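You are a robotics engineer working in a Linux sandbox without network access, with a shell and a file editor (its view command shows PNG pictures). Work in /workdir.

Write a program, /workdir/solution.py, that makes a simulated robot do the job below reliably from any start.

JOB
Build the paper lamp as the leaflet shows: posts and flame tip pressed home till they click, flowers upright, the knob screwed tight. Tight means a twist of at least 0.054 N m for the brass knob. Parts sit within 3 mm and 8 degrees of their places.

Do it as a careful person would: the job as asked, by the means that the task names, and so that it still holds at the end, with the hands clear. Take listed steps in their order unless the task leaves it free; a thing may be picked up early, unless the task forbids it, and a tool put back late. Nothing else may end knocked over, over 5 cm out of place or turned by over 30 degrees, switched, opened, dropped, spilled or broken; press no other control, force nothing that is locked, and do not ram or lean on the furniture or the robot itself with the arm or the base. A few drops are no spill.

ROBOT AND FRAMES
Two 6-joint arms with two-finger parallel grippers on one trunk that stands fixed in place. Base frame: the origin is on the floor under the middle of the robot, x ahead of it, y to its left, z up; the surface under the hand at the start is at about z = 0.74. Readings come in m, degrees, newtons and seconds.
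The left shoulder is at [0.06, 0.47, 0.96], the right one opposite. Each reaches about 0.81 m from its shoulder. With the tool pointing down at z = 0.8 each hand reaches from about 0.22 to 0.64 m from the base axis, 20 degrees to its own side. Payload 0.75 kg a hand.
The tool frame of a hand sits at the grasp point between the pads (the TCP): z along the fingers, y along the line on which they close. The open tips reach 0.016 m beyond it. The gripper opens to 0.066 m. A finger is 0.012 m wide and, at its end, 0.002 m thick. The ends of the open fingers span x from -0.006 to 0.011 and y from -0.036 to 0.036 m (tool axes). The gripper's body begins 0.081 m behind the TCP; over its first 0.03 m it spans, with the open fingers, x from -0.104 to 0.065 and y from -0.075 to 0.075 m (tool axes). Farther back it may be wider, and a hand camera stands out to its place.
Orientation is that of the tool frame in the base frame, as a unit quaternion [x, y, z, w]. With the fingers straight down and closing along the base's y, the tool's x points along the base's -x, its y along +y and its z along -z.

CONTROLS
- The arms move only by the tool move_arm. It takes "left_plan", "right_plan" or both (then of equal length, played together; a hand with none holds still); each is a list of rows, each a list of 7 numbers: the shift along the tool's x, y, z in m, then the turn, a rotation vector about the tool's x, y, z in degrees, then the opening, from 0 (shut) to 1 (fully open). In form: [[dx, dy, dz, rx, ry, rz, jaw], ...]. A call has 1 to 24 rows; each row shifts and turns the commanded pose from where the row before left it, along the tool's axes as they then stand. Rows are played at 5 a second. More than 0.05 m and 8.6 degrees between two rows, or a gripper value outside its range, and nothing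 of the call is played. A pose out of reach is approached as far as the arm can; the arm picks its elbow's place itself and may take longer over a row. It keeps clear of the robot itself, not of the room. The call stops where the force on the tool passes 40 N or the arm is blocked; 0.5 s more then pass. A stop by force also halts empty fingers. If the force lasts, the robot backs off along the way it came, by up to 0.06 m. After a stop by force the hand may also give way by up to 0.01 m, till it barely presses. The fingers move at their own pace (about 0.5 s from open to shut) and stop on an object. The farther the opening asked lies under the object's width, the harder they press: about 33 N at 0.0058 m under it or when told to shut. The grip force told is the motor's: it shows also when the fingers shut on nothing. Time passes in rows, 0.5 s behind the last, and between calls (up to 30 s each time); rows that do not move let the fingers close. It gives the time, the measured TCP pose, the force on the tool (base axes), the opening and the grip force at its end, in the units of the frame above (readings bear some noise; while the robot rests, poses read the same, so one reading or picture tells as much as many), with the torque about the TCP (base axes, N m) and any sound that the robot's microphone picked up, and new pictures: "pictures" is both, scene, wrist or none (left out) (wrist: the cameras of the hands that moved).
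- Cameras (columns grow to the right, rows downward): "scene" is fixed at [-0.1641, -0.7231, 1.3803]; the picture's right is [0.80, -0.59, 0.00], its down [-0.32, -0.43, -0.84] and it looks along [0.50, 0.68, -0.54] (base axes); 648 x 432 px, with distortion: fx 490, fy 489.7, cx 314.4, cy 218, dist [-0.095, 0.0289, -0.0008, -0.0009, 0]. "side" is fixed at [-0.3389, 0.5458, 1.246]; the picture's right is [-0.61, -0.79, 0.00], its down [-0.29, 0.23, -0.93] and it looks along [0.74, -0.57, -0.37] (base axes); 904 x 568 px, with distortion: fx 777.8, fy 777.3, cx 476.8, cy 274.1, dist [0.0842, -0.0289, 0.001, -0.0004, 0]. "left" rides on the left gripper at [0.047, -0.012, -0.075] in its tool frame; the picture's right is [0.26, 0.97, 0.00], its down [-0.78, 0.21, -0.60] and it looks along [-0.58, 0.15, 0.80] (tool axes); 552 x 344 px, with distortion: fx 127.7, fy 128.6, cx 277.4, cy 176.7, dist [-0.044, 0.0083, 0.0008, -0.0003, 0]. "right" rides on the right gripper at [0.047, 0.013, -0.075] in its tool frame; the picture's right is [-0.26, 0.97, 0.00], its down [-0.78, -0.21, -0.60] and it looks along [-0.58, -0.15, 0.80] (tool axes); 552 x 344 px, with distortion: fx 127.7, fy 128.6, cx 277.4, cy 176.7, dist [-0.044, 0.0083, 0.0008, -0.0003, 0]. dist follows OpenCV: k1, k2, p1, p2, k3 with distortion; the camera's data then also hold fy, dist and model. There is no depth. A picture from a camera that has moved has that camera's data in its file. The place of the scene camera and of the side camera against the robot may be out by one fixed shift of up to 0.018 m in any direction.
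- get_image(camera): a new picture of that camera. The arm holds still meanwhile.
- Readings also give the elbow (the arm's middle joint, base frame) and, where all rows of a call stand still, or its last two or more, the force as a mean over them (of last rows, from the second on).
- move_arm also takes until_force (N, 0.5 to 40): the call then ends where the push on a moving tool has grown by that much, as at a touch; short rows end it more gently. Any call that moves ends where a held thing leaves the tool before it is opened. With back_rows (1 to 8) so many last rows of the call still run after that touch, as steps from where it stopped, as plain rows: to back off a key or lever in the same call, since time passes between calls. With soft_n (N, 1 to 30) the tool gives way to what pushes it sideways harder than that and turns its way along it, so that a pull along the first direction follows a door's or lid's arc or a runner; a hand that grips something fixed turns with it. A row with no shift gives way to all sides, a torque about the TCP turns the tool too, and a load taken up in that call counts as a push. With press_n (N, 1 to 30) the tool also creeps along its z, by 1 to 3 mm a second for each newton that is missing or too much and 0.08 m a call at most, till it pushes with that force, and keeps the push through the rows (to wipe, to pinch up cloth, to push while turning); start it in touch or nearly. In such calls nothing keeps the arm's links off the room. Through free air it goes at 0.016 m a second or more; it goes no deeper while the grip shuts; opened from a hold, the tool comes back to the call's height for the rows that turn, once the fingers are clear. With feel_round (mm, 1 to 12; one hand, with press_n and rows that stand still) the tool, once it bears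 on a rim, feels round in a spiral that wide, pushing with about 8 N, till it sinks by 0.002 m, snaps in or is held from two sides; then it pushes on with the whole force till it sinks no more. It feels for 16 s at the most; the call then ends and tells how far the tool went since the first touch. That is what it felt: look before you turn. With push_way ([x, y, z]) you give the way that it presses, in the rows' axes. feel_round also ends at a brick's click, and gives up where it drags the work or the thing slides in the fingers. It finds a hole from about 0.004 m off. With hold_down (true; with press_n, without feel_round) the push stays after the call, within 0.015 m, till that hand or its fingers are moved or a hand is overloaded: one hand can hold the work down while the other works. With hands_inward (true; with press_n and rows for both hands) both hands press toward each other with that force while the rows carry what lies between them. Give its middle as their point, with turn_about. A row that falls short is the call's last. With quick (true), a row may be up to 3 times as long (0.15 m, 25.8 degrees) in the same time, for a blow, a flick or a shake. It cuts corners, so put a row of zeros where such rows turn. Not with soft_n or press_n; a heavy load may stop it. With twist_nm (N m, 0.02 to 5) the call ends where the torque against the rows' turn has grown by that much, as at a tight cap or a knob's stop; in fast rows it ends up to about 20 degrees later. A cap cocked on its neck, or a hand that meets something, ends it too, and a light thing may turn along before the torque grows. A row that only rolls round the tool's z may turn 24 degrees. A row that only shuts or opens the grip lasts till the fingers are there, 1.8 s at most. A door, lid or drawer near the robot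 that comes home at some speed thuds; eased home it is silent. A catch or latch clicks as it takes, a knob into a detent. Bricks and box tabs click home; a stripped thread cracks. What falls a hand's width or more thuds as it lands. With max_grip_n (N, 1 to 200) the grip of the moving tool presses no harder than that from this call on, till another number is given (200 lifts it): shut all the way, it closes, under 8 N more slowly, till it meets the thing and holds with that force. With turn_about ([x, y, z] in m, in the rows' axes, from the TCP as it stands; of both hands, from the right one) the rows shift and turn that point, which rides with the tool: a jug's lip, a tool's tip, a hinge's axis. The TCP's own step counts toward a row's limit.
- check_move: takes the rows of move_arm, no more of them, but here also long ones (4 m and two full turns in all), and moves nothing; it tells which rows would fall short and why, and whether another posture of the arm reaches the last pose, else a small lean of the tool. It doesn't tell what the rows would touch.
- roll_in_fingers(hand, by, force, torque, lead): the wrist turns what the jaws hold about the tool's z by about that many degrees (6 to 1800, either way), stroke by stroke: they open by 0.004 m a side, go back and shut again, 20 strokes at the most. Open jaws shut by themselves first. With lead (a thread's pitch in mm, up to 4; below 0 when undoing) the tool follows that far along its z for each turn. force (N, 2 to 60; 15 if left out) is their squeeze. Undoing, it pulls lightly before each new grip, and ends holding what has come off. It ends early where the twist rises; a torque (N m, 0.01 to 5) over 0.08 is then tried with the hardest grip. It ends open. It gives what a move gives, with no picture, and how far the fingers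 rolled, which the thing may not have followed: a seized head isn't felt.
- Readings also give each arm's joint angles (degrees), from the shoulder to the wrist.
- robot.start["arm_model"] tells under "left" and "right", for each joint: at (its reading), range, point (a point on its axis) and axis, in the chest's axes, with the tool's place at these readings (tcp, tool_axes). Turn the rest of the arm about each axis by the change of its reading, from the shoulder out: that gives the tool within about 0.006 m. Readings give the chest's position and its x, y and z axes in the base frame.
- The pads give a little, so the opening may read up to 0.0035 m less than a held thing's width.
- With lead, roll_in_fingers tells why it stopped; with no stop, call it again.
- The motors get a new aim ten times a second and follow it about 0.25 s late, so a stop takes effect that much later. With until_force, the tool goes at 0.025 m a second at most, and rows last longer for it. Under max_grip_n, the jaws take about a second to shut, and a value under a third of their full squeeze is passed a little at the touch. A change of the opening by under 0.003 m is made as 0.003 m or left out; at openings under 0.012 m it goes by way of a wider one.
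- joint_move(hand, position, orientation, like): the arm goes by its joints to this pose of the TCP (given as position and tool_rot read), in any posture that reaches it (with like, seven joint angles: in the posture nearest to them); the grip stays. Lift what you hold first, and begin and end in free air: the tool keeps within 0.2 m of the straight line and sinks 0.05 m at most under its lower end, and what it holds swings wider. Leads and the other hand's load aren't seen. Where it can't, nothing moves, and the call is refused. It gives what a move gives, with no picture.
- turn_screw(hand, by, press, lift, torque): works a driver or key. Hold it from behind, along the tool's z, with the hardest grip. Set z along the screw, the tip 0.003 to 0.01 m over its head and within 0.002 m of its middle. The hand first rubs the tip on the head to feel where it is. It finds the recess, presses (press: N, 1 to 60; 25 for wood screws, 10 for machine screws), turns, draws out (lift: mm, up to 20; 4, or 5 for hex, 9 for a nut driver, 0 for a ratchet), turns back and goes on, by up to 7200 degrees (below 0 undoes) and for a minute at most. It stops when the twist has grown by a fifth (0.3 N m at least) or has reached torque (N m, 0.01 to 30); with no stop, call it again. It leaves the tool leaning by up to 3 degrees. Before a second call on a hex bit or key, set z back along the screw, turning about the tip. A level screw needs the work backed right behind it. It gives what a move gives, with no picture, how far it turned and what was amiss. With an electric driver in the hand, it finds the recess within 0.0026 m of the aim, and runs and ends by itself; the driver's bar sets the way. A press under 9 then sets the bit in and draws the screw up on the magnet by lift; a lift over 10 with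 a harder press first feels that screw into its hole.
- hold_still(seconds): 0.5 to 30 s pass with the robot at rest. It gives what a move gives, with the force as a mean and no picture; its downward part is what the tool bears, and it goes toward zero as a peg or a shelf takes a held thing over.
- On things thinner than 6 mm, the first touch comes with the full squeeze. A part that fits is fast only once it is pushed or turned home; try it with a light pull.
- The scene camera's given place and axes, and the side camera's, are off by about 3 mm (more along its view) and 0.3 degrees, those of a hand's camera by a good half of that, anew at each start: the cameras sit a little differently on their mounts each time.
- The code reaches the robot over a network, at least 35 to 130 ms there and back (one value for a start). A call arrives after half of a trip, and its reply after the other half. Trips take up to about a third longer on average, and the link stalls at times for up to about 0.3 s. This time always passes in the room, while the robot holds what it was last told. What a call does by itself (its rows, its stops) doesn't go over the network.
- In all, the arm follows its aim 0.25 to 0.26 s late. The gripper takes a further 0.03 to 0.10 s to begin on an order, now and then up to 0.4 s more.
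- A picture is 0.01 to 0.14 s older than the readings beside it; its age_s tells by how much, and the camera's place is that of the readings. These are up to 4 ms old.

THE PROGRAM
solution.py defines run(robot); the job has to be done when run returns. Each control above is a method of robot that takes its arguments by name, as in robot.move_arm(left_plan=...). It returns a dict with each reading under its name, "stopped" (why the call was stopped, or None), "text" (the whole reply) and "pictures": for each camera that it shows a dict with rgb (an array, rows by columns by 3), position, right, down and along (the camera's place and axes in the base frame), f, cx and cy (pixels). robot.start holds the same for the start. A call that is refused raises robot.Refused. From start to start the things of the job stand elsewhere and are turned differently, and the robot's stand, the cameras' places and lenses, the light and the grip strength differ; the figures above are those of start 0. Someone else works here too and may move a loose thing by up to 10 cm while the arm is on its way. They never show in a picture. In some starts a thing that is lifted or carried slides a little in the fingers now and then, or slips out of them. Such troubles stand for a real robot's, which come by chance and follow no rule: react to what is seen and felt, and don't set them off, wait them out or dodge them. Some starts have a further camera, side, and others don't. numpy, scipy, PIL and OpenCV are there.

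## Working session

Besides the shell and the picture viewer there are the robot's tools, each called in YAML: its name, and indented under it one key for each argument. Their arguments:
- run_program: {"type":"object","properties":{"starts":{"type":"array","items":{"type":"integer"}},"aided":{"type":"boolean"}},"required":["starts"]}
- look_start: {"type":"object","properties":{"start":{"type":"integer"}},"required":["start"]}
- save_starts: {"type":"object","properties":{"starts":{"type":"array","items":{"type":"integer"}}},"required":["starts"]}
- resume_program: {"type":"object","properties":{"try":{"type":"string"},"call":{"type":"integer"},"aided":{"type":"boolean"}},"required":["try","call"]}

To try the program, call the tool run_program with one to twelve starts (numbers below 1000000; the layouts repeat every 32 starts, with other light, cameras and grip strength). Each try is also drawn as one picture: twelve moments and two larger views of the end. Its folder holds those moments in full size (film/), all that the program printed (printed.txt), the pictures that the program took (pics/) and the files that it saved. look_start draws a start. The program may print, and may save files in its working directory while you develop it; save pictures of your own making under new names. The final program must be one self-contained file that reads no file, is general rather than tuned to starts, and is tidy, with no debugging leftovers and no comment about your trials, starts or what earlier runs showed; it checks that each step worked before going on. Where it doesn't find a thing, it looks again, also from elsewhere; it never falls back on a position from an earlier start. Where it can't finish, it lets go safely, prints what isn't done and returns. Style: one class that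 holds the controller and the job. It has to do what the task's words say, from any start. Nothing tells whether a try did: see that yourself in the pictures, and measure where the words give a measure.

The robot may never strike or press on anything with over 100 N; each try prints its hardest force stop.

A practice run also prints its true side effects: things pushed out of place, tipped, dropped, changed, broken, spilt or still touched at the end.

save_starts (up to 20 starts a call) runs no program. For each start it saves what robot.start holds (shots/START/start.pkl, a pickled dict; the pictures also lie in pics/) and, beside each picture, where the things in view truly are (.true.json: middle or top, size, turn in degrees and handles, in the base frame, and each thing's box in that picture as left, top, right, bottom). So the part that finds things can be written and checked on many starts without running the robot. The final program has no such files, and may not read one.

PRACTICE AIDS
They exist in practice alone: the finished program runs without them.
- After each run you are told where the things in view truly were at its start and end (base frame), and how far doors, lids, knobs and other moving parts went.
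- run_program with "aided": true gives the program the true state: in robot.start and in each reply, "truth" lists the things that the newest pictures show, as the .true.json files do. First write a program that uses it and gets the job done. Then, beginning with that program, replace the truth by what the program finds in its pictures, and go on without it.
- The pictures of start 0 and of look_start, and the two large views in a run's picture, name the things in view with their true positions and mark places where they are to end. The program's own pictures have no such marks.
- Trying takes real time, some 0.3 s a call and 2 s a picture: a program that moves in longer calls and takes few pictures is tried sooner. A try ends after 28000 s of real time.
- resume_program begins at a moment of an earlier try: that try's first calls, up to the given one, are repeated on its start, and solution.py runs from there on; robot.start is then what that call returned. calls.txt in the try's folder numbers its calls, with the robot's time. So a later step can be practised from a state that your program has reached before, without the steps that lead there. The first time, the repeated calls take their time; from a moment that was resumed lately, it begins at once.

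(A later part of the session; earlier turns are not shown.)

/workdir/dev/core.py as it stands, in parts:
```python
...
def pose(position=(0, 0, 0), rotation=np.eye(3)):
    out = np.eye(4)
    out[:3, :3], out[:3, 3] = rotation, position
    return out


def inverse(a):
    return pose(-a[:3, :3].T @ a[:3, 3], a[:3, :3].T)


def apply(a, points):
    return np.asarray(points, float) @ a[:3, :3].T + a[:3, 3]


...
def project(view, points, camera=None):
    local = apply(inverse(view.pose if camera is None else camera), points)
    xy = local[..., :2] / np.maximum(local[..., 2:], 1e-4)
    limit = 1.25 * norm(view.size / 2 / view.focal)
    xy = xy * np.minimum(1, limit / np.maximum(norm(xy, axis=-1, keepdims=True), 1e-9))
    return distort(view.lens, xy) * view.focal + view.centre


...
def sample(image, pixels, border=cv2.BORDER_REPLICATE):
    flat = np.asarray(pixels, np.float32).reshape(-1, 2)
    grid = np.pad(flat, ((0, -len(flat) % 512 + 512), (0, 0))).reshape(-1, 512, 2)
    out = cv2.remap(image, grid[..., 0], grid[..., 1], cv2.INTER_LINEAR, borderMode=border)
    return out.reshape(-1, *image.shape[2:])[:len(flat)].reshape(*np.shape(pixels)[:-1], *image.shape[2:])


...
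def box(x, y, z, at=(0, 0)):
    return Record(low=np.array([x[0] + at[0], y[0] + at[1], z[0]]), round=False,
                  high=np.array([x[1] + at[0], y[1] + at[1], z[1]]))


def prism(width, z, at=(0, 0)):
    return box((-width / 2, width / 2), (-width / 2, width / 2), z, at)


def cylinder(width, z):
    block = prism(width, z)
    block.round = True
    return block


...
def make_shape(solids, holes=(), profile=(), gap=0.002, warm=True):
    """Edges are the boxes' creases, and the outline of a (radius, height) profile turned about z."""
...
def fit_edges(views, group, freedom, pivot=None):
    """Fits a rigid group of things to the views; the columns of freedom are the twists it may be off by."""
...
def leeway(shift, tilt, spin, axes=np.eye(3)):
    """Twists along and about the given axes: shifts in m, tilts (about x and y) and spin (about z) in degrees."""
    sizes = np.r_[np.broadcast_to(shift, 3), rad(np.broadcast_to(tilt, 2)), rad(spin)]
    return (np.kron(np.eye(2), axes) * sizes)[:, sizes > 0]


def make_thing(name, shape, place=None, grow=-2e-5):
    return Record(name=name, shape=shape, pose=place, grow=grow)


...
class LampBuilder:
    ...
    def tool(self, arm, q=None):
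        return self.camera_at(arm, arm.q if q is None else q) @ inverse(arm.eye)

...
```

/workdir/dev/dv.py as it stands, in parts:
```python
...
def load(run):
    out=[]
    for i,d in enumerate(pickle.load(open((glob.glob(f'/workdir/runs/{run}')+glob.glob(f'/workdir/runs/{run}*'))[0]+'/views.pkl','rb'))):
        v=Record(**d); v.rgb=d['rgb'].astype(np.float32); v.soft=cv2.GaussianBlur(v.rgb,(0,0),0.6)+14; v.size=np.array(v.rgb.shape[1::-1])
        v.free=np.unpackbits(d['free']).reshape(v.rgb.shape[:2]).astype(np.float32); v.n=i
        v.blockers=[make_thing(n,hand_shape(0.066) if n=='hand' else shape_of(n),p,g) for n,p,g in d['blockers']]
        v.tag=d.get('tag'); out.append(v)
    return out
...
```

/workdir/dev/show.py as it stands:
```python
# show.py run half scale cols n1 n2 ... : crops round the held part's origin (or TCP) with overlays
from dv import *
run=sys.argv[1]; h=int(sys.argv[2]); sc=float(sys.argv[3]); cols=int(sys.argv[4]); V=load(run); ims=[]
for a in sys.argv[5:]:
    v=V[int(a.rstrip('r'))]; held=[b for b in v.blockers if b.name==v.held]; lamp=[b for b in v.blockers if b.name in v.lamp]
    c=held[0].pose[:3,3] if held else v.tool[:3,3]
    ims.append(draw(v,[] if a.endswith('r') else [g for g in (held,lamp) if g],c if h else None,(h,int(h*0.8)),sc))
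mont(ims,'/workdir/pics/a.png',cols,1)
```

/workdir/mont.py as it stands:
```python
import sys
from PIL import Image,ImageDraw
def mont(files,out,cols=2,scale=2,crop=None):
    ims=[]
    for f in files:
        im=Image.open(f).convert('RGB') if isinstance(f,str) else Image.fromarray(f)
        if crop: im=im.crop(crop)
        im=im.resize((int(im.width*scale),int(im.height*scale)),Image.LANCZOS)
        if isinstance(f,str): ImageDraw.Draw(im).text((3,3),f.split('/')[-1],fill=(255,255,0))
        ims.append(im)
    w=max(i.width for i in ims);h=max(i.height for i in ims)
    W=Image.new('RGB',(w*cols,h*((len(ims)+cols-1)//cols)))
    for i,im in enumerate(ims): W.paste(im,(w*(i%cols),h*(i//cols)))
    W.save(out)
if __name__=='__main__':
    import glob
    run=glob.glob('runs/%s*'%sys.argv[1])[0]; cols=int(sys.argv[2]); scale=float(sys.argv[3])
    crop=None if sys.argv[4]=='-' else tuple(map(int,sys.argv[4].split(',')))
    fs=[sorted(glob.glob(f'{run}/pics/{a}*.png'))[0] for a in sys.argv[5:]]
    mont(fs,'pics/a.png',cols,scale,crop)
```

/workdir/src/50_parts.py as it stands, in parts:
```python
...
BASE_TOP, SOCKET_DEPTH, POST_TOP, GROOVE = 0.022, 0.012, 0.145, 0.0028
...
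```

```bash
cd /workdir && grep -n "" runs/016_start14/log.txt | sed -n '/SAVED flame/,$p' | cut -c1-200 | grep -v " look " | tail -90; ls runs/016_start14 runs/016_start14/film; cat dev/dv.py
```

```text
88:[ 157.8 #139] SAVED flame 139
89:[ 157.8 #139] plan post right 0.6843074556211177 [  34.48   23.24  133.98   89.63   29.43   42.96] [ 70.91  37.34  97.42 -73.88  54.61 125.74] 54.99999999999999
91:[ 168.2 #145]    take post 0 0.9 532 [ 0.28 -0.45 -0.24]
92:[ 171.5 #148]    gripped 0.0151 24.5 [ 0.85 -0.09  0.28]
94:[ 172.7 #150]    grip 0.77 396 [ 0.64 -2.52  3.41] [-1.02 -1.01 -0.67  0.03  0.95  1.26] [ 0.27  0.14  0.22  0.45  0.22  0.31]
96:[ 179.7 #155]    lamp 0.88 501 [   0.98    0.66  747.96] -0.46 [ 0.14  0.08  0.36  0.67  0.82  0.19]
97:[ 179.7 #155]    grip 0.86 440 [ 2.37 -0.50 -0.28] [-0.10 -0.33  0.46  0.66 -0.42  0.02] [ 0.28  0.15  0.23  0.43  0.21  0.31]
98:[ 179.7 #155] offset [ 3.51 -2.90 26.85]
99:[ 180.9 #156]    hover [ 0.15 -0.17] 3.07
101:[ 181.7 #158]    lamp 0.66 409 [   1.11    0.90  747.91] -0.46 [ 0.19  0.11  0.43  0.77  0.84  0.28]
102:[ 181.7 #158]    grip 0.48 243 [ 0.34 -0.38  0.35] [-0.56 -0.25  0.22  0.56  0.14 -0.54] [ 0.60  0.19  0.45  0.81  0.60  0.62]
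103:[ 181.7 #158] PECK [  0.72   1.09  15.01] [  0.87   0.58  15.52] [-1.6, -3.7, 11.0]
104:[ 182.9 #159]    hover [ 0.26 -0.22] 3.54
106:[ 183.7 #161]    lamp 0.63 394 [   1.15    0.91  747.92] -0.42 [ 0.18  0.11  0.42  0.78  0.86  0.30]
107:[ 183.7 #161]    grip 0.43 219 [-0.46 -0.20  0.00] [-0.02  0.10  0.01  0.40  0.41 -0.53] [ 0.58  0.20  0.51  0.82  0.62  0.64]
108:[ 183.7 #161] PECK [  1.35   1.20  15.49] [  1.22   1.07  15.71] [-2.6, -4.7, 12.6]
109:[ 185.0 #162]    hover [ 0.60 -0.00] 3.4
110:[ 185.7 #163]    hover [ 0.61 -0.10] 3.4
111:[ 186.5 #164]    hover [ 0.63 -0.08] 3.39
112:[ 187.3 #165]    hover [ 0.63 -0.08] 3.39
113:[ 188.1 #166]    hover [ 0.50 -0.04] 3.48
115:[ 188.8 #168]    lamp 0.66 403 [   1.32    0.99  747.87] -0.35 [ 0.18  0.11  0.41  0.76  0.85  0.32]
116:[ 188.8 #168]    grip 0.5 251 [-0.54 -0.45  0.21] [-0.18 -0.06 -0.12  0.77  0.46 -0.87] [ 0.51  0.17  0.44  0.82  0.58  0.58]
117:[ 188.8 #168] PECK [  0.78   1.28  15.05] [  0.58   0.62  15.72] [-3.2, -6.4, 13.8]
118:[ 190.1 #169]    hover [-0.29 -0.39] 3.66
119:[ 190.9 #170]    hover [-0.24 -0.36] 3.68
121:[ 191.7 #172]    lamp 0.67 411 [   1.35    0.98  747.89] -0.39 [ 0.19  0.11  0.41  0.75  0.85  0.29]
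122:[ 191.7 #172]    grip 0.53 261 [-0.18 -0.33  0.21] [-0.18  0.02 -0.09  0.63  0.18 -0.74] [ 0.63  0.19  0.50  0.81  0.59  0.60]
123:[ 191.7 #172] PECK [  0.24   1.01  15.50] [  0.64   0.60  15.94] [-3.1, -4.8, 13.3]
124:[ 192.9 #173]    hover [-0.28 -0.59] 3.79
125:[ 193.7 #174]    hover [-0.17 -0.60] 3.79
126:[ 194.4 #175]    hover [-0.17 -0.65] 3.78
127:[ 195.2 #176]    hover [-0.10 -0.50] 3.79
129:[ 196.0 #178]    lamp 0.6 369 [   1.41    1.11  747.86] -0.35 [ 0.20  0.12  0.44  0.79  0.88  0.34]
130:[ 196.0 #178]    grip 0.45 216 [-0.12 -0.30  0.07] [-0.20 -0.10  0.18  0.51  0.33 -0.49] [ 0.59  0.21  0.53  0.85  0.64  0.66]
131:[ 196.0 #178] PECK [  0.61   0.84  15.82] [  1.09   0.60  16.02] [-3.4, -5.5, 13.0]
132:[ 197.2 #179]    hover [ 0.32 -0.69] 3.86
133:[ 198.0 #180]    hover [ 0.40 -0.59] 3.84
134:[ 198.8 #181]    hover [ 0.46 -0.64] 3.85
135:[ 199.6 #182]    hover [ 0.46 -0.64] 3.85
136:[ 200.4 #183]    hover [ 0.34 -0.58] 3.93
137:[ 201.1 #184]    hover [ 0.45 -0.62] 3.93
139:[ 201.9 #186]    lamp 0.62 378 [   1.52    1.31  747.87] -0.38 [ 0.20  0.12  0.44  0.77  0.88  0.33]
140:[ 201.9 #186]    grip 0.49 230 [-0.41 -0.20 -0.04] [ 0.01  0.07  0.04  0.43  0.38 -0.47] [ 0.60  0.19  0.48  0.83  0.61  0.64]
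141:[ 201.9 #186] PECK [  1.37   1.02  15.85] [  1.51   0.76  16.05] [-3.3, -3.5, 14.2]
142:[ 203.1 #187]    hover [-0.21 -1.27] 3.46
143:[ 203.9 #188]    hover [ 0.05 -0.72] 3.58
144:[ 204.7 #189]    hover [ 0.05 -0.72] 3.58
145:[ 205.5 #190]    hover [ 0.14 -0.46] 3.57
147:[ 206.2 #192]    lamp 0.59 360 [   1.66    1.34  747.76] -0.4 [ 0.21  0.12  0.44  0.78  0.88  0.32]
148:[ 206.2 #192]    grip 0.42 199 [ 0.18  0.06  0.03] [-0.07 -0.07  0.05 -0.05 -0.09  0.29] [ 0.62  0.20  0.50  0.84  0.63  0.65]
149:[ 206.2 #192] PECK [  0.85   0.70  15.43] [  1.64   0.72  15.98] [-3.0, -5.7, 14.6]
150:[ 207.5 #193]    hover [-0.86 -0.38] -1.34
151:[ 208.3 #194]    hover [-0.82 -0.65] 0.61
152:[ 209.1 #195]    hover [-0.86 -0.65] 0.72
153:[ 209.8 #196]    hover [-0.74 -0.82] 0.7
154:[ 210.6 #197]    hover [-0.74 -0.82] 0.7
155:[ 211.4 #198]    hover [-0.74 -0.82] 0.7
157:[ 212.2 #200]    lamp 0.81 487 [   1.80    0.58  747.28] -0.48 [ 0.13  0.09  0.33  0.71  0.74  0.22]
158:[ 212.2 #200]    grip 0.85 415 [ 1.16  1.31 -0.46] [ 0.63  0.23 -0.06 -1.94 -1.34  2.70] [ 0.52  0.15  0.43  0.75  0.55  0.56]
159:[ 212.2 #200] PECK [-1.57 -2.24  5.72] [ 0.56 -0.57  5.11] [0.1, 3.1, 4.0]
160:[ 213.6 #201] down [ 1.83  1.02  2.02] [-5.1, -8.8, 12.3]
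161:[ 214.4 #202] press 4 [ 1.93  1.02  2.03] [-0.4, -0.3, 7.1] None
162:[ 215.4 #203] press 8 [ 2.44  1.52  1.77] [-0.5, 2.0, 9.7] None
163:[ 215.4 #204]    !! move_arm None ['heard: snap']
164:[ 216.1 #204] press 12 [ 2.00  0.93  0.41] [-4.7, -3.6, 16.7] None
165:[ 216.9 #205] press 16 [ 1.49  1.42 -0.36] [-2.5, -1.7, 19.9] None
166:[ 217.7 #206] press 20 [ -1.55   1.63 -10.03] [3.2, 4.0, 15.4] None
167:[ 218.5 #207] press 25 [ -8.30   1.53 -26.77] [4.0, 5.9, 14.1] None
169:[ 219.3 #209]    lamp 0.85 397 [   1.71    1.66  747.66] 0.28 [ 0.12  0.12  0.36  0.77  0.74  0.25]
170:[ 219.3 #209]    grip 0.76 245 [ 4.11 -1.07 -1.83] [ 0.24  0.71  1.08  1.22 -0.74 -1.13] [ 0.71  0.31  0.53  0.54  0.37  0.42]
171:[ 219.3 #209] end [ -4.11   0.35 -28.68]
173:[ 222.8 #213] SAVED post 213
runs/016_start14:
calls.txt
film
film.png
log.txt
pics
printed.txt
solution.py
state_flame.pkl
state_post.pkl
views.pkl

runs/016_start14/film:
00_75s.png
01_87s.png
02_96s.png
03_107s.png
04_122s.png
05_128s.png
06_143s.png
07_151s.png
08_173s.png
09_192s.png
10_202s.png
11_223s.png
import pickle,numpy as np,sys,glob,json,time
sys.path.insert(0,'/workdir/dev');sys.path.insert(0,'/workdir')
from core import *
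import core
from mont import mont
np.set_printoptions(precision=2,suppress=True,linewidth=200,floatmode='fixed',sign=' ')
def mmdeg(t): return np.r_[t[:3]*1000,deg(t[3:])]
def shape_of(n):
    n=n.rstrip('0123456789 ').split()[-1].upper()
    return getattr(core,n,None)
def load(run):
    out=[]
    for i,d in enumerate(pickle.load(open((glob.glob(f'/workdir/runs/{run}')+glob.glob(f'/workdir/runs/{run}*'))[0]+'/views.pkl','rb'))):
        v=Record(**d); v.rgb=d['rgb'].astype(np.float32); v.soft=cv2.GaussianBlur(v.rgb,(0,0),0.6)+14; v.size=np.array(v.rgb.shape[1::-1])
        v.free=np.unpackbits(d['free']).reshape(v.rgb.shape[:2]).astype(np.float32); v.n=i
        v.blockers=[make_thing(n,hand_shape(0.066) if n=='hand' else shape_of(n),p,g) for n,p,g in d['blockers']]
        v.tag=d.get('tag'); out.append(v)
    return out
def draw(v,groups=(),centre=None,half=(70,50),scale=4,mask=False,gamma=0.7):
    """crop around 3D centre, overlay edges"""
    c=v.size/2 if centre is None else project(v,np.array(centre,float)); 
    if centre is None: half=(v.size[0]//2,v.size[1]//2)
    o=np.round(c-half).astype(int)
    M=np.array([[scale,0,(0.5-o[0])*scale-.5],[0,scale,(0.5-o[1])*scale-.5]],float)
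    src=255*(v.rgb/255)**gamma
    if mask: src=src*(0.6+0.4*v.free[...,None])+(1-v.free[...,None])*[0,0,60]
    im=cv2.warpAffine(src,M,(int(2*half[0]*scale),int(2*half[1]*scale)),flags=cv2.INTER_CUBIC).clip(0,255).astype(np.uint8)
    for g,col in zip(groups,[(255,0,0),(0,255,0),(0,255,255),(255,0,255)]*5):
        P=visible_edges(v,g)[0] if isinstance(g,list) else g
        for p in project(v,P)@M[:,:2].T+M[:,2]: cv2.circle(im,tuple(np.round(p).astype(int)),1 if scale>=4 else 0,col,-1)
    cv2.putText(im,str(v.n),(3,14),0,0.5,(255,255,0))
    return im
```

```bash
cd /workdir/dev && grep " look " ../runs/016_start14/log.txt | tail -14 | cut -c1-100; python3 show.py 016_start14 60 5 2 16 16r 17 17r 18 18r
```

```text
[ 157.8 #139]    look 14 left sure [ 0.05 -0.11 -0.01  0.11 -0.03  0.05]
[ 168.2 #145]    look 15 right sure [ 0.04  0.55 -0.92  0.23 -0.25 -0.04]
[ 172.7 #150]    look 16 right sure [-0.18 -0.18 -0.35  0.02 -0.05 -0.04]
[ 179.7 #155]    look 17 right sure [ 0.73 -0.31 -0.21  0.10 -0.11  0.07]
[ 181.7 #158]    look 18 right sure [-0.12 -0.08  0.07  0.06 -0.03  0.07]
[ 183.7 #161]    look 19 right sure [ 0.29 -0.05  0.10  0.06 -0.08  0.01]
[ 188.8 #168]    look 20 right sure [ 0.43 -0.39  0.27  0.04 -0.09  0.08]
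[ 191.7 #172]    look 21 right sure [ 0.51 -0.17  0.17  0.08 -0.06  0.01]
[ 196.0 #178]    look 22 right sure [ 0.62 -0.10  0.03  0.05 -0.04  0.11]
[ 201.9 #186]    look 23 right sure [ 0.54  0.03  0.15  0.05 -0.07  0.04]
[ 206.2 #192]    look 24 right sure [ 0.64 -0.11  0.29  0.08 -0.07 -0.00]
[ 212.2 #200]    look 25 right sure [ 1.04 -0.06 -0.58 -0.08 -0.01 -0.09]
[ 219.3 #209]    look 26 right sure [ 0.53 -0.34  0.22  0.23 -0.16  0.07]
[ 222.8 #213]    look 27 right sure [ 0.18 -0.35  0.19  0.09 -0.11  0.01]
```

View /workdir/pics/a.png

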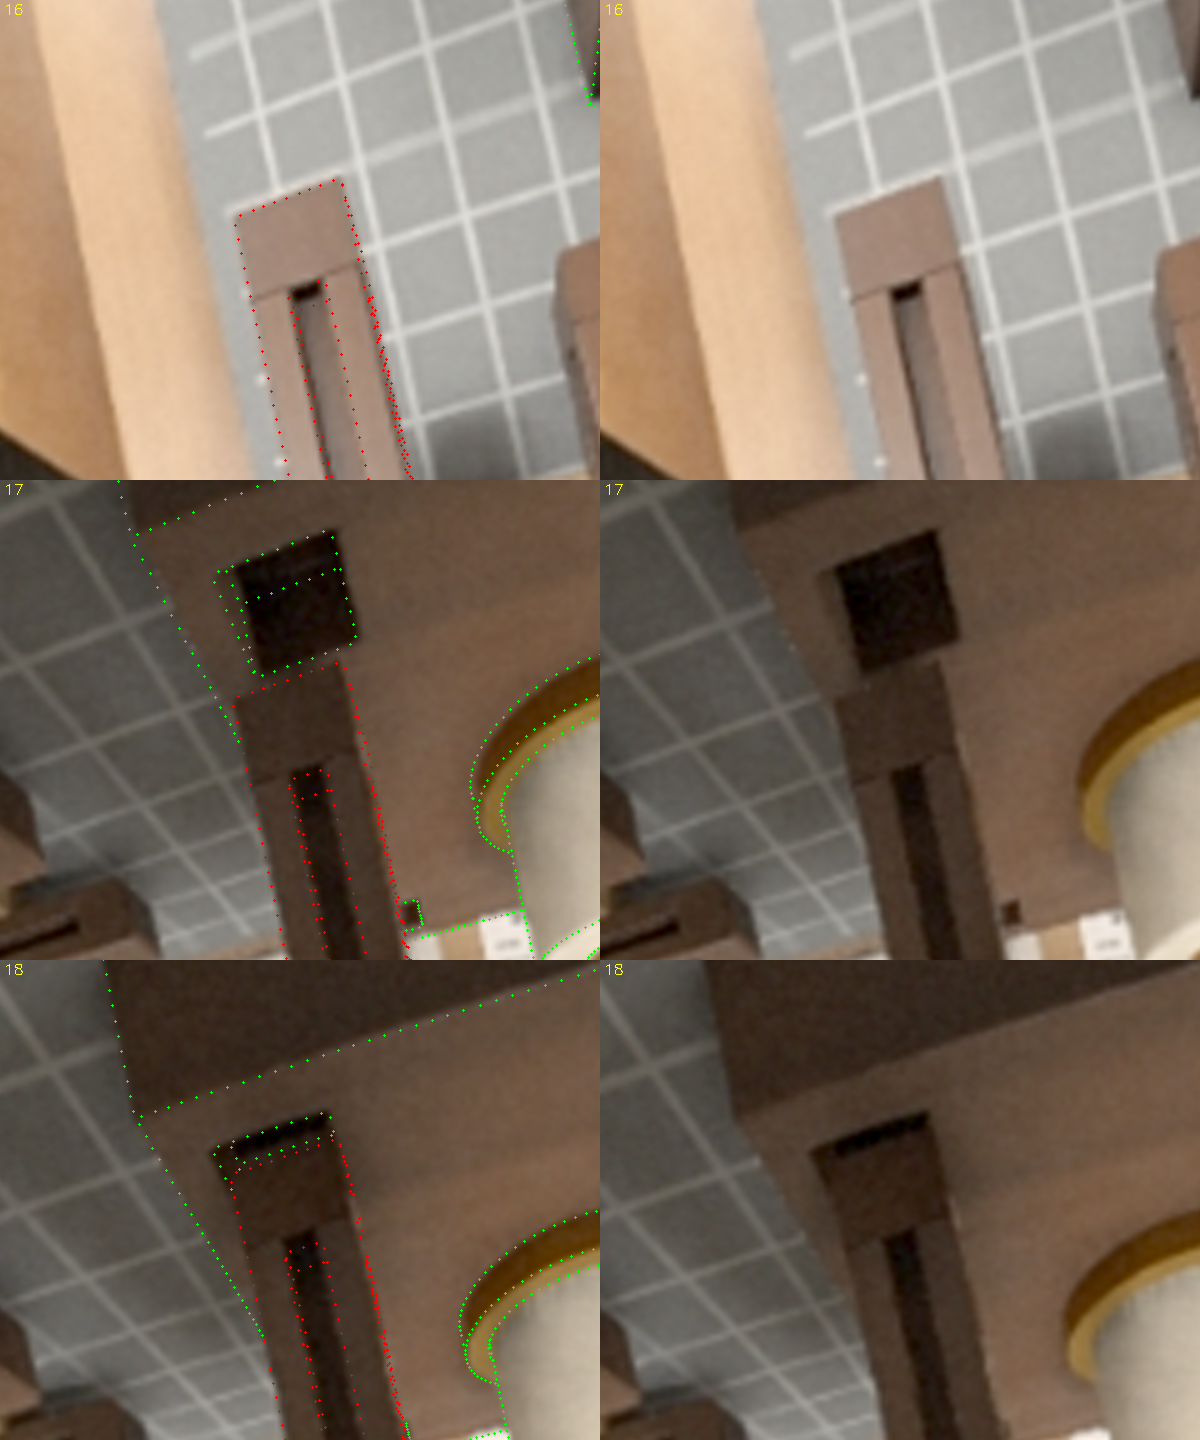

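```bash
cd /workdir && python3 -c "
import json,glob
f=sorted(glob.glob('shots/14/pics/*scene*.true.json')+glob.glob('shots/14/*scene*.true.json'))[0]
for t in json.load(open(f)): print(t)
" | cut -c1-260; cat dev/t35.py; cat runs/016_start14/printed.txt | head -20
```

```text
time_s
things
from t27 import *
def opt(D,mk,p,steps=(0.8,0.4,0.2),free=leeway((0.0006,0.0006,0),0,0)):
    p=np.array(p,float)
    f=lambda p:np.mean([merit(vs,make_thing(n,mk(p*1e-3),P)) for n,vs,P in D])
    for s in steps:
        sh=mk(p*1e-3); D=[(n,vs,fit_edges(vs,[make_thing(n,sh,P)],free).pose) for n,vs,P in D]; cur=f(p)
        for i in range(len(p)):
            best=max([(f(p+np.eye(len(p))[i]*s*k),k) for k in(-3,-2,-1,1,2,3)]+[(cur,0)]); cur=best[0]; p[i]+=s*best[1]
        print(p,round(cur,3),flush=True)
    return p
if __name__=='__main__':
  if sys.argv[1]=='candle':
    D=[]
    for run in ['011_start4','011_start1','011_start13']:
        V=load(run); vs=[v for v in V if v.tag=='battery candle']; t=[t for t in vs[0].truth if t['name']=='battery candle'][0]
        D.append(('candle',vs,pose([*(np.array(t['centre'])-V[0].B)[:2],MAT_Z])))
    V=load('012_start14'); D.append(('candle',V[10:13],pose([-.11,.079,MAT_Z]))); D.append(('candle',V[21:23],pose([.001,.001,.770])))
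    opt(D,lambda p:turned([(0,0),(p[0],0),(p[0],p[1]),(p[2],p[1]),(p[2],p[3]),(0,p[3])],False),[19,41,3.5,49])
    D=[]
    for run in ['011_start19','011_start1','011_start13','011_start12','011_start16']:
        V=load(run); vs=[v for v in V if v.tag=='brass knob']; t=[t for t in vs[0].truth if t['name']=='brass knob'][0]
        D.append(('knob',vs,pose([*(np.array(t['centre'])-V[0].B)[:2],MAT_Z])))
    opt(D,lambda p:turned([(0,0),(p[0],0),(p[0],p[1]),(p[2],p[1]),(p[2],p[3]),(0,p[3])]),[8.3,10,13.8,21])
  else:
    D=[]
    for run in ['011_start4','011_start1','011_start13','011_start12']:
        V=load(run); D.append(('base',[v for v in V if v.tag=='ring'],pose([0,0,MAT_Z])))
    V=load('012_start14'); D.append(('base',V[14:18],pose([0,0,MAT_Z])))
    opt(D,lambda p:make_shape([cylinder(2*p[0]-.0004,(0,p[2]))],[cylinder(2*p[1]+.0004,(0.022,0.04))],[(p[0],0.022),(p[0],p[2]),(p[1],p[2]),(p[1],0.022)]),[26,20.3,28.5])
    D=[]
    for run in ['011_start4','011_start1','011_start13','011_start12']:
        V=load(run); D.append(('base',[v for v in V if v.tag in('socket',)],pose([0,0,MAT_Z])))
    opt(D,lambda p:make_shape([prism(p[0],(0,p[1]))],[prism(p[2],(p[3],0.04),at) for at in CORNERS]),[132,22,16.9,10],(0.3,0.15))
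```

```bash
cd /workdir/dev && python3 show.py 016_start14 28 12 2 16r 17r 25r 26r
```

```text
(no output)
```

View /workdir/pics/a.png

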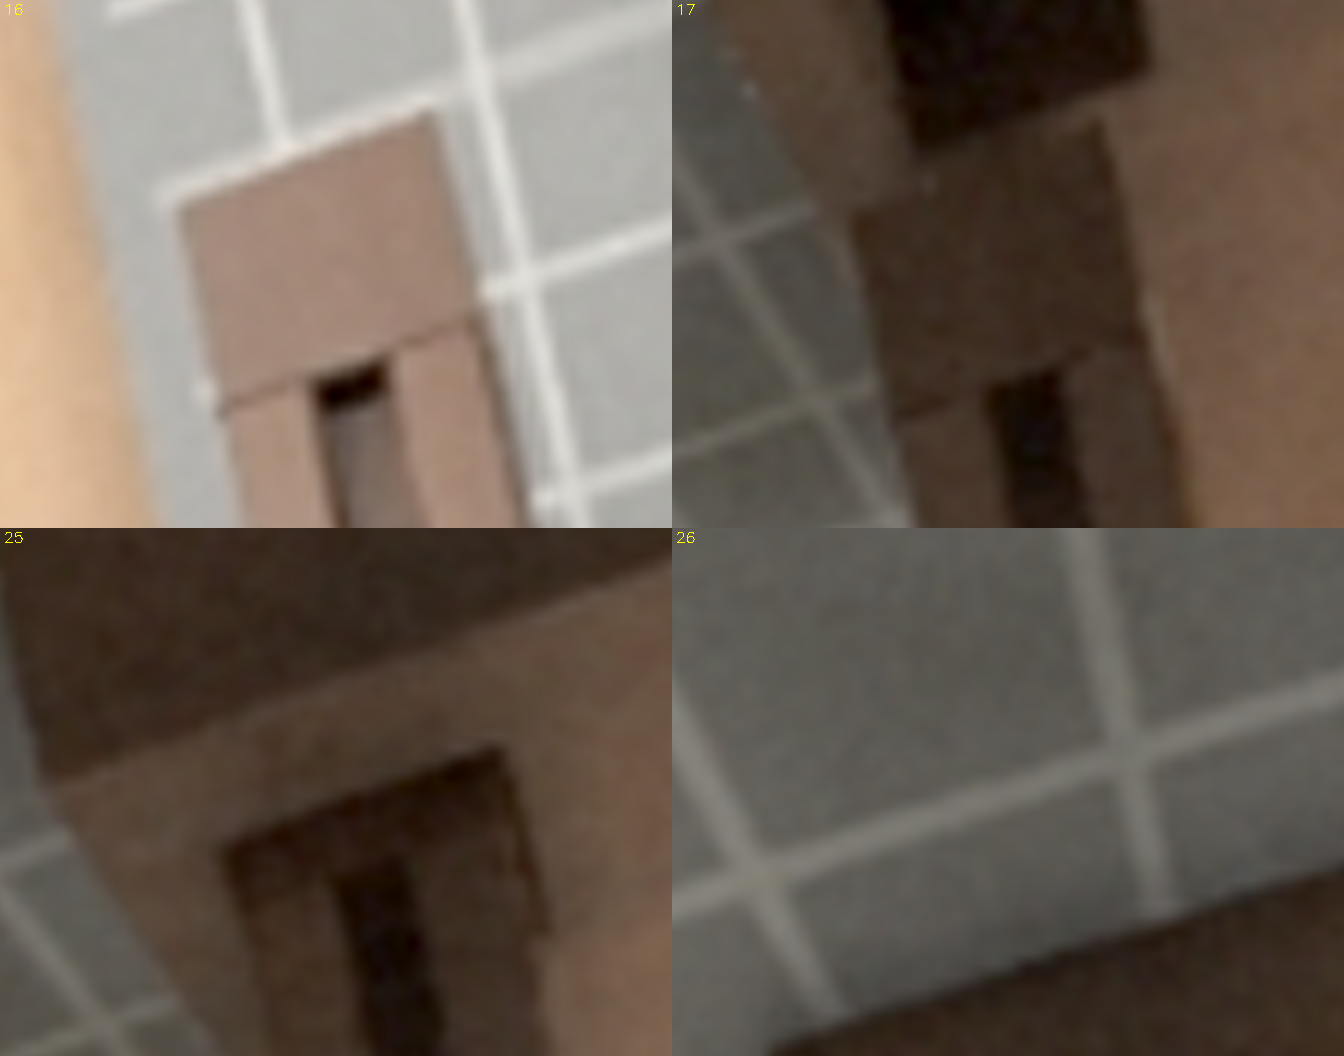

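```bash
cd /workdir && cat dev/t27.py | head -40; python3 -c "
import json,glob
f=sorted(glob.glob('shots/14/pics/*scene*.true.json')+glob.glob('shots/14/*scene*.true.json'))[0]
for t in json.load(open(f))['things']: print({k:v for k,v in t.items() if k!='box'})
" | cut -c1-220
```

```text
from dv import *
import sys
from scipy.optimize import minimize
RUNS=['011_start4','011_start19','011_start1','011_start12','011_start13','011_start16']
def merit(views,th):
    tot=0;w=0
    for v in views:
        P,T,W=visible_edges(v,[th])
        if len(P)<3: continue
        e=edge_profiles(v,P,T,W,th.pose[:3,3],2)
        off,sc,_=nearest_edges(e,1.0)
        tot+=(e.weight*sc*np.exp(-0.5*(off/0.45)**2)).sum(); w+=e.weight.sum()
    return tot/w
def axis_pose(c,a,h):
    a=unit(np.array(a,float)); x=unit(np.cross([0.3,1,0.1],a)); return pose(c-a*h/2,np.c_[x,np.cross(a,x),a])
def data(key,shape,h):
    out=[]
    for run in RUNS:
        V=load(run); B=V[0].B; vs=[v for v in V if v.tag==key]
        for v in vs: v.blockers=[b for b in v.blockers if b.name!='candle']
        t=[t for t in vs[0].truth if t['name']==key][0]; c=np.array(t['centre'])-B; ti=rad(t['tilt'])
        best=None
        for az in (np.arange(0,360,20) if t['tilt'] else [0]):
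            th=make_thing('x',shape,axis_pose(c,[np.sin(ti)*np.cos(rad(az)),np.sin(ti)*np.sin(rad(az)),np.cos(ti)],h))
            f=fit_edges(vs,[th],leeway(0.001,8 if t['tilt'] else 0.3,0,th.pose[:3,:3]),c)
            if best is None or f.quality>best.quality: best=f
        print(run,round(best.quality,2),(apply(best.pose,[0,0,h/2])-c)*1e3,deg(np.arccos(best.pose[2,2])),t['tilt'])
        out.append((vs,best.pose))
    return out
def optimise(D,mk,p,steps=(0.6,0.3,0.15)):
    p=np.array(p,float)
    f=lambda p:np.mean([merit(vs,make_thing('x',mk(p*1e-3),P)) for vs,P in D])
    cur=f(p)
    for s in steps:
        for i in range(len(p)):
            for d in (s,-s):
                while True:
                    q=p.copy(); q[i]+=d; m=f(q)
                    if m>cur: p,cur=q,m
                    else: break
{'name': 'battery candle', 'centre': [0.31, 0.079, 0.773], 'size': [0.038, 0.038, 0.05], 'yaw': 41.0, 'tilt': 0, 'foot_top_z': [0.748, 0.798]}
{'name': 'paper pane', 'centre': [0.435, 0.135, 0.815], 'size': [0.09, 0.004, 0.13], 'yaw': 0.0, 'tilt': 0, 'foot_top_z': [0.75, 0.88]}
{'name': 'paper pane', 'centre': [0.435, 0.183, 0.815], 'size': [0.09, 0.004, 0.13], 'yaw': 0.0, 'tilt': 0, 'foot_top_z': [0.75, 0.88]}
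{'name': 'paper pane', 'centre': [0.435, 0.231, 0.815], 'size': [0.09, 0.004, 0.13], 'yaw': 0.0, 'tilt': 0, 'foot_top_z': [0.75, 0.88]}
{'name': 'paper pane', 'centre': [0.435, 0.279, 0.815], 'size': [0.09, 0.004, 0.13], 'yaw': 0.0, 'tilt': 0, 'foot_top_z': [0.75, 0.88]}
{'name': 'lattice lid', 'centre': [0.429, -0.436, 0.758], 'size': [0.128, 0.128, 0.02], 'yaw': 9.0, 'tilt': 0, 'foot_top_z': [0.748, 0.768]}
{'name': 'flame tip', 'centre': [0.339, 0.252, 0.757], 'size': [0.018, 0.018, 0.035], 'yaw': -89.0, 'tilt': 86, 'foot_top_z': [0.747, 0.767]}
{'name': 'grooved post', 'centre': [0.295, -0.189, 0.766], 'size': [0.016, 0.016, 0.155], 'yaw': -149.0, 'tilt': 90, 'foot_top_z': [0.758, 0.774]}
{'name': 'grooved post', 'centre': [0.343, -0.189, 0.766], 'size': [0.016, 0.016, 0.155], 'yaw': -149.0, 'tilt': 90, 'foot_top_z': [0.758, 0.774]}
{'name': 'grooved post', 'centre': [0.391, -0.189, 0.766], 'size': [0.016, 0.016, 0.155], 'yaw': -149.0, 'tilt': 90, 'foot_top_z': [0.758, 0.774]}
{'name': 'grooved post', 'centre': [0.439, -0.189, 0.766], 'size': [0.016, 0.016, 0.155], 'yaw': -149.0, 'tilt': 90, 'foot_top_z': [0.758, 0.774]}
{'name': 'brass knob', 'centre': [0.317, 0.0, 0.759], 'size': [0.028, 0.028, 0.022], 'yaw': 122.0, 'tilt': 0, 'foot_top_z': [0.748, 0.77]}
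{'name': 'wind-up radio crank', 'centre': [0.44, 0.553, 0.839], 'handles': [[0.438, 0.542, 0.848]], 'moves': 'turns', 'axis': [0.0, 0.0, -1.0], 'pivot': [0.445, 0.585, 0.828], 'now': -0.0, 'shut_open': [0.0, 360.0]}
{'name': 'lamp base', 'centre': [0.42, 0.0, 0.762], 'size': [0.132, 0.132, 0.029], 'yaw': -90.0, 'tilt': 0, 'foot_top_z': [0.748, 0.777]}
{'name': 'fifty yen coin', 'centre': [0.555, 0.348, 0.745], 'size': [0.021, 0.021, 0.002], 'yaw': -31.0, 'tilt': 0, 'foot_top_z': [0.744, 0.746]}
{'name': 'fifty yen coin', 'centre': [0.561, 0.312, 0.745], 'size': [0.021, 0.021, 0.002], 'yaw': 141.0, 'tilt': 0, 'foot_top_z': [0.744, 0.746]}
```

```bash
cd /workdir/dev && cat > t40.py <<'E'
from dv import *
V=load('016_start14')
def rect(v,P,tag):
    # rectify the face that looks at the camera
    e=apply(inverse(P),v.pose[:3,3]); k=np.argmax(np.abs(e[:2])); s=np.sign(e[k])
    a=np.arange(-0.014,0.014,0.00005); z=np.arange(0.045,-0.005,-0.0001)
    A,Zz=np.meshgrid(a,z); pts=np.zeros(A.shape+(3,)); pts[...,k]=s*0.008; pts[...,1-k]=A; pts[...,2]=Zz
    im=sample(v.rgb,project(v,apply(P,pts.reshape(-1,3))).reshape(A.shape+(2,)))
    im=(255*(im/im.max())**0.7).astype(np.uint8).copy()
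    for x in (-8,8,-2.4,2.4): 
        c=int((x+14)/0.05); im[::8,c]=(255,0,0)
    for h in (0,13): im[int((45-h)/0.1),::8]=(255,0,0)
    print(tag,e*1e3)
    return im
ims=[]
for n in (15,16):
    P=[b for b in V[n].blockers if b.name=='post 0'][0].pose; ims.append(rect(V[n],P,n))
g=V[16].grip
for n in (17,18): ims.append(rect(V[n],V[n].tool@g,n))
mont(ims,'/workdir/pics/a.png',2,1)
E
python3 t40.py
```

```text
15 [  12.94  127.08  106.35]
16 [-94.49  12.22  84.29]
17 [-94.49  12.22  84.29]
18 [-94.49  12.22  84.29]
```

View /workdir/pics/a.png

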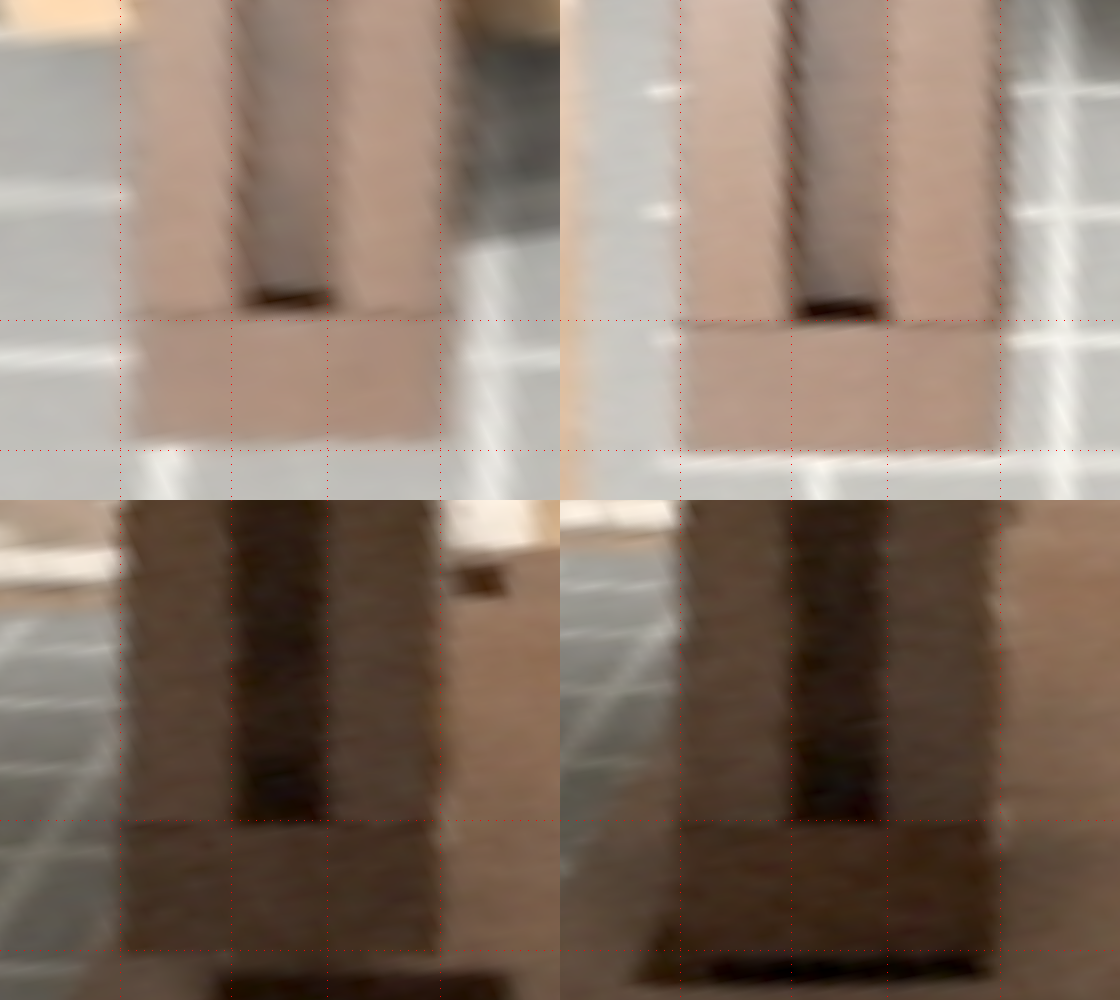

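```bash
cd /workdir/dev && cat > t41.py <<'E'
from t27 import *
V=load('016_start14'); g=V[16].grip
def mk(p):
    return make_shape([prism(p[0], (0, POST_TOP)), cylinder(0.0078, (0, 0.154))],
                  [box(*pair, (p[3], 0.146)) for side in ((p[2], 0.009), (-0.009, -p[2]))
                   for pair in ((side, (-p[1], p[1])), ((-p[1], p[1]), side))],
                  [(0.004, POST_TOP), (0.004, 0.154), (0.003, 0.155), (0, 0.155)])
for p in ([16,2.8,4,13],[16,2.4,4.7,12.5],[16,2.4,4.5,12],[16,2.5,4.5,12.5],[16,2.3,4.7,12.7]):
    sh=mk(np.array(p)*1e-3); print(p)
    for n in (16,17,18,20):
        v=V[n]; th=make_thing('post 0',sh,v.tool@g)
        fr=leeway((0.002,0.0005,0.002),(0.9,3),0.9,v.tool[:3,:3])
        f=fit_edges([v],[th],fr,apply(v.tool,(0.004,0,0.011)))
        fr=leeway((0.0004,0.0003,0.0004),(0.4,0.6),0.4,v.tool[:3,:3])
        f2=fit_edges([v],[th],fr,apply(v.tool,(0.004,0,0.011)))
        print('  ',n,round(f.quality,2),(inverse(th.pose)@f.pose)[:3,3]*1e3,round(f.bloom,2),'tight',round(f2.quality,2),(inverse(th.pose)@f2.pose)[:3,3]*1e3)
E
python3 t41.py
```

```text
[16, 2.8, 4, 13]
   16 0.76 [-3.41  0.61  2.52] -0.03 tight 0.72 [-0.39  0.21 -0.00]
   17 0.85 [-1.11  0.13  0.69] -0.22 tight 0.85 [-0.53  0.07 -0.03]
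   18 0.53 [-0.39 -0.37 -0.14] -0.21 tight 0.5 [-0.45 -0.30 -0.11]
   20 0.53 [-2.61 -0.79  1.05] -0.25 tight 0.5 [-1.12 -0.86 -0.12]
[16, 2.4, 4.7, 12.5]
   16 0.93 [-1.35  0.37  0.66] 0.29 tight 0.72 [-0.46  0.32  0.12]
   17 0.85 [-1.04  0.08  0.57] -0.06 tight 0.83 [-0.12  0.04  0.04]
   18 0.54 [ 0.52 -0.60 -1.09] -0.01 tight 0.49 [ 0.02 -0.44 -0.02]
   20 0.51 [-2.63 -0.81  1.01] -0.08 tight 0.48 [-0.63 -1.03 -0.06]
[16, 2.4, 4.5, 12]
   16 0.92 [-1.03  0.25  0.48] 0.32 tight 0.73 [-0.46  0.32  0.10]
   17 0.82 [ 0.55 -0.13  1.39] 0.03 tight 0.82 [-0.07  0.03  0.05]
   18 0.55 [ 0.51 -0.62 -1.08] -0.01 tight 0.49 [-0.07 -0.42 -0.05]
   20 0.48 [-2.31 -0.84  0.65] -0.06 tight 0.49 [-1.02 -0.98 -0.14]
[16, 2.5, 4.5, 12.5]
   16 0.92 [-0.82  0.24  0.13] 0.3 tight 0.74 [-0.52  0.29  0.11]
   17 0.86 [-1.10  0.10  0.56] -0.12 tight 0.85 [-0.21  0.06  0.04]
   18 0.52 [ 0.11 -0.50 -0.69] -0.07 tight 0.49 [-0.04 -0.40 -0.02]
   20 0.52 [-2.43 -0.81  0.76] -0.08 tight 0.47 [-0.78 -0.99 -0.07]
[16, 2.3, 4.7, 12.7]
   16 0.85 [-2.07  0.55  1.46] 0.24 tight 0.69 [-0.44  0.35  0.08]
   17 0.82 [ 0.80 -0.18  1.58] 0.11 tight 0.8 [-0.16  0.03 -0.01]
   18 0.54 [ 0.65 -0.63 -1.24] 0.03 tight 0.48 [-0.07 -0.43 -0.07]
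   20 0.47 [-2.14 -0.89  0.47] -0.03 tight 0.46 [-0.70 -1.03 -0.11]
```

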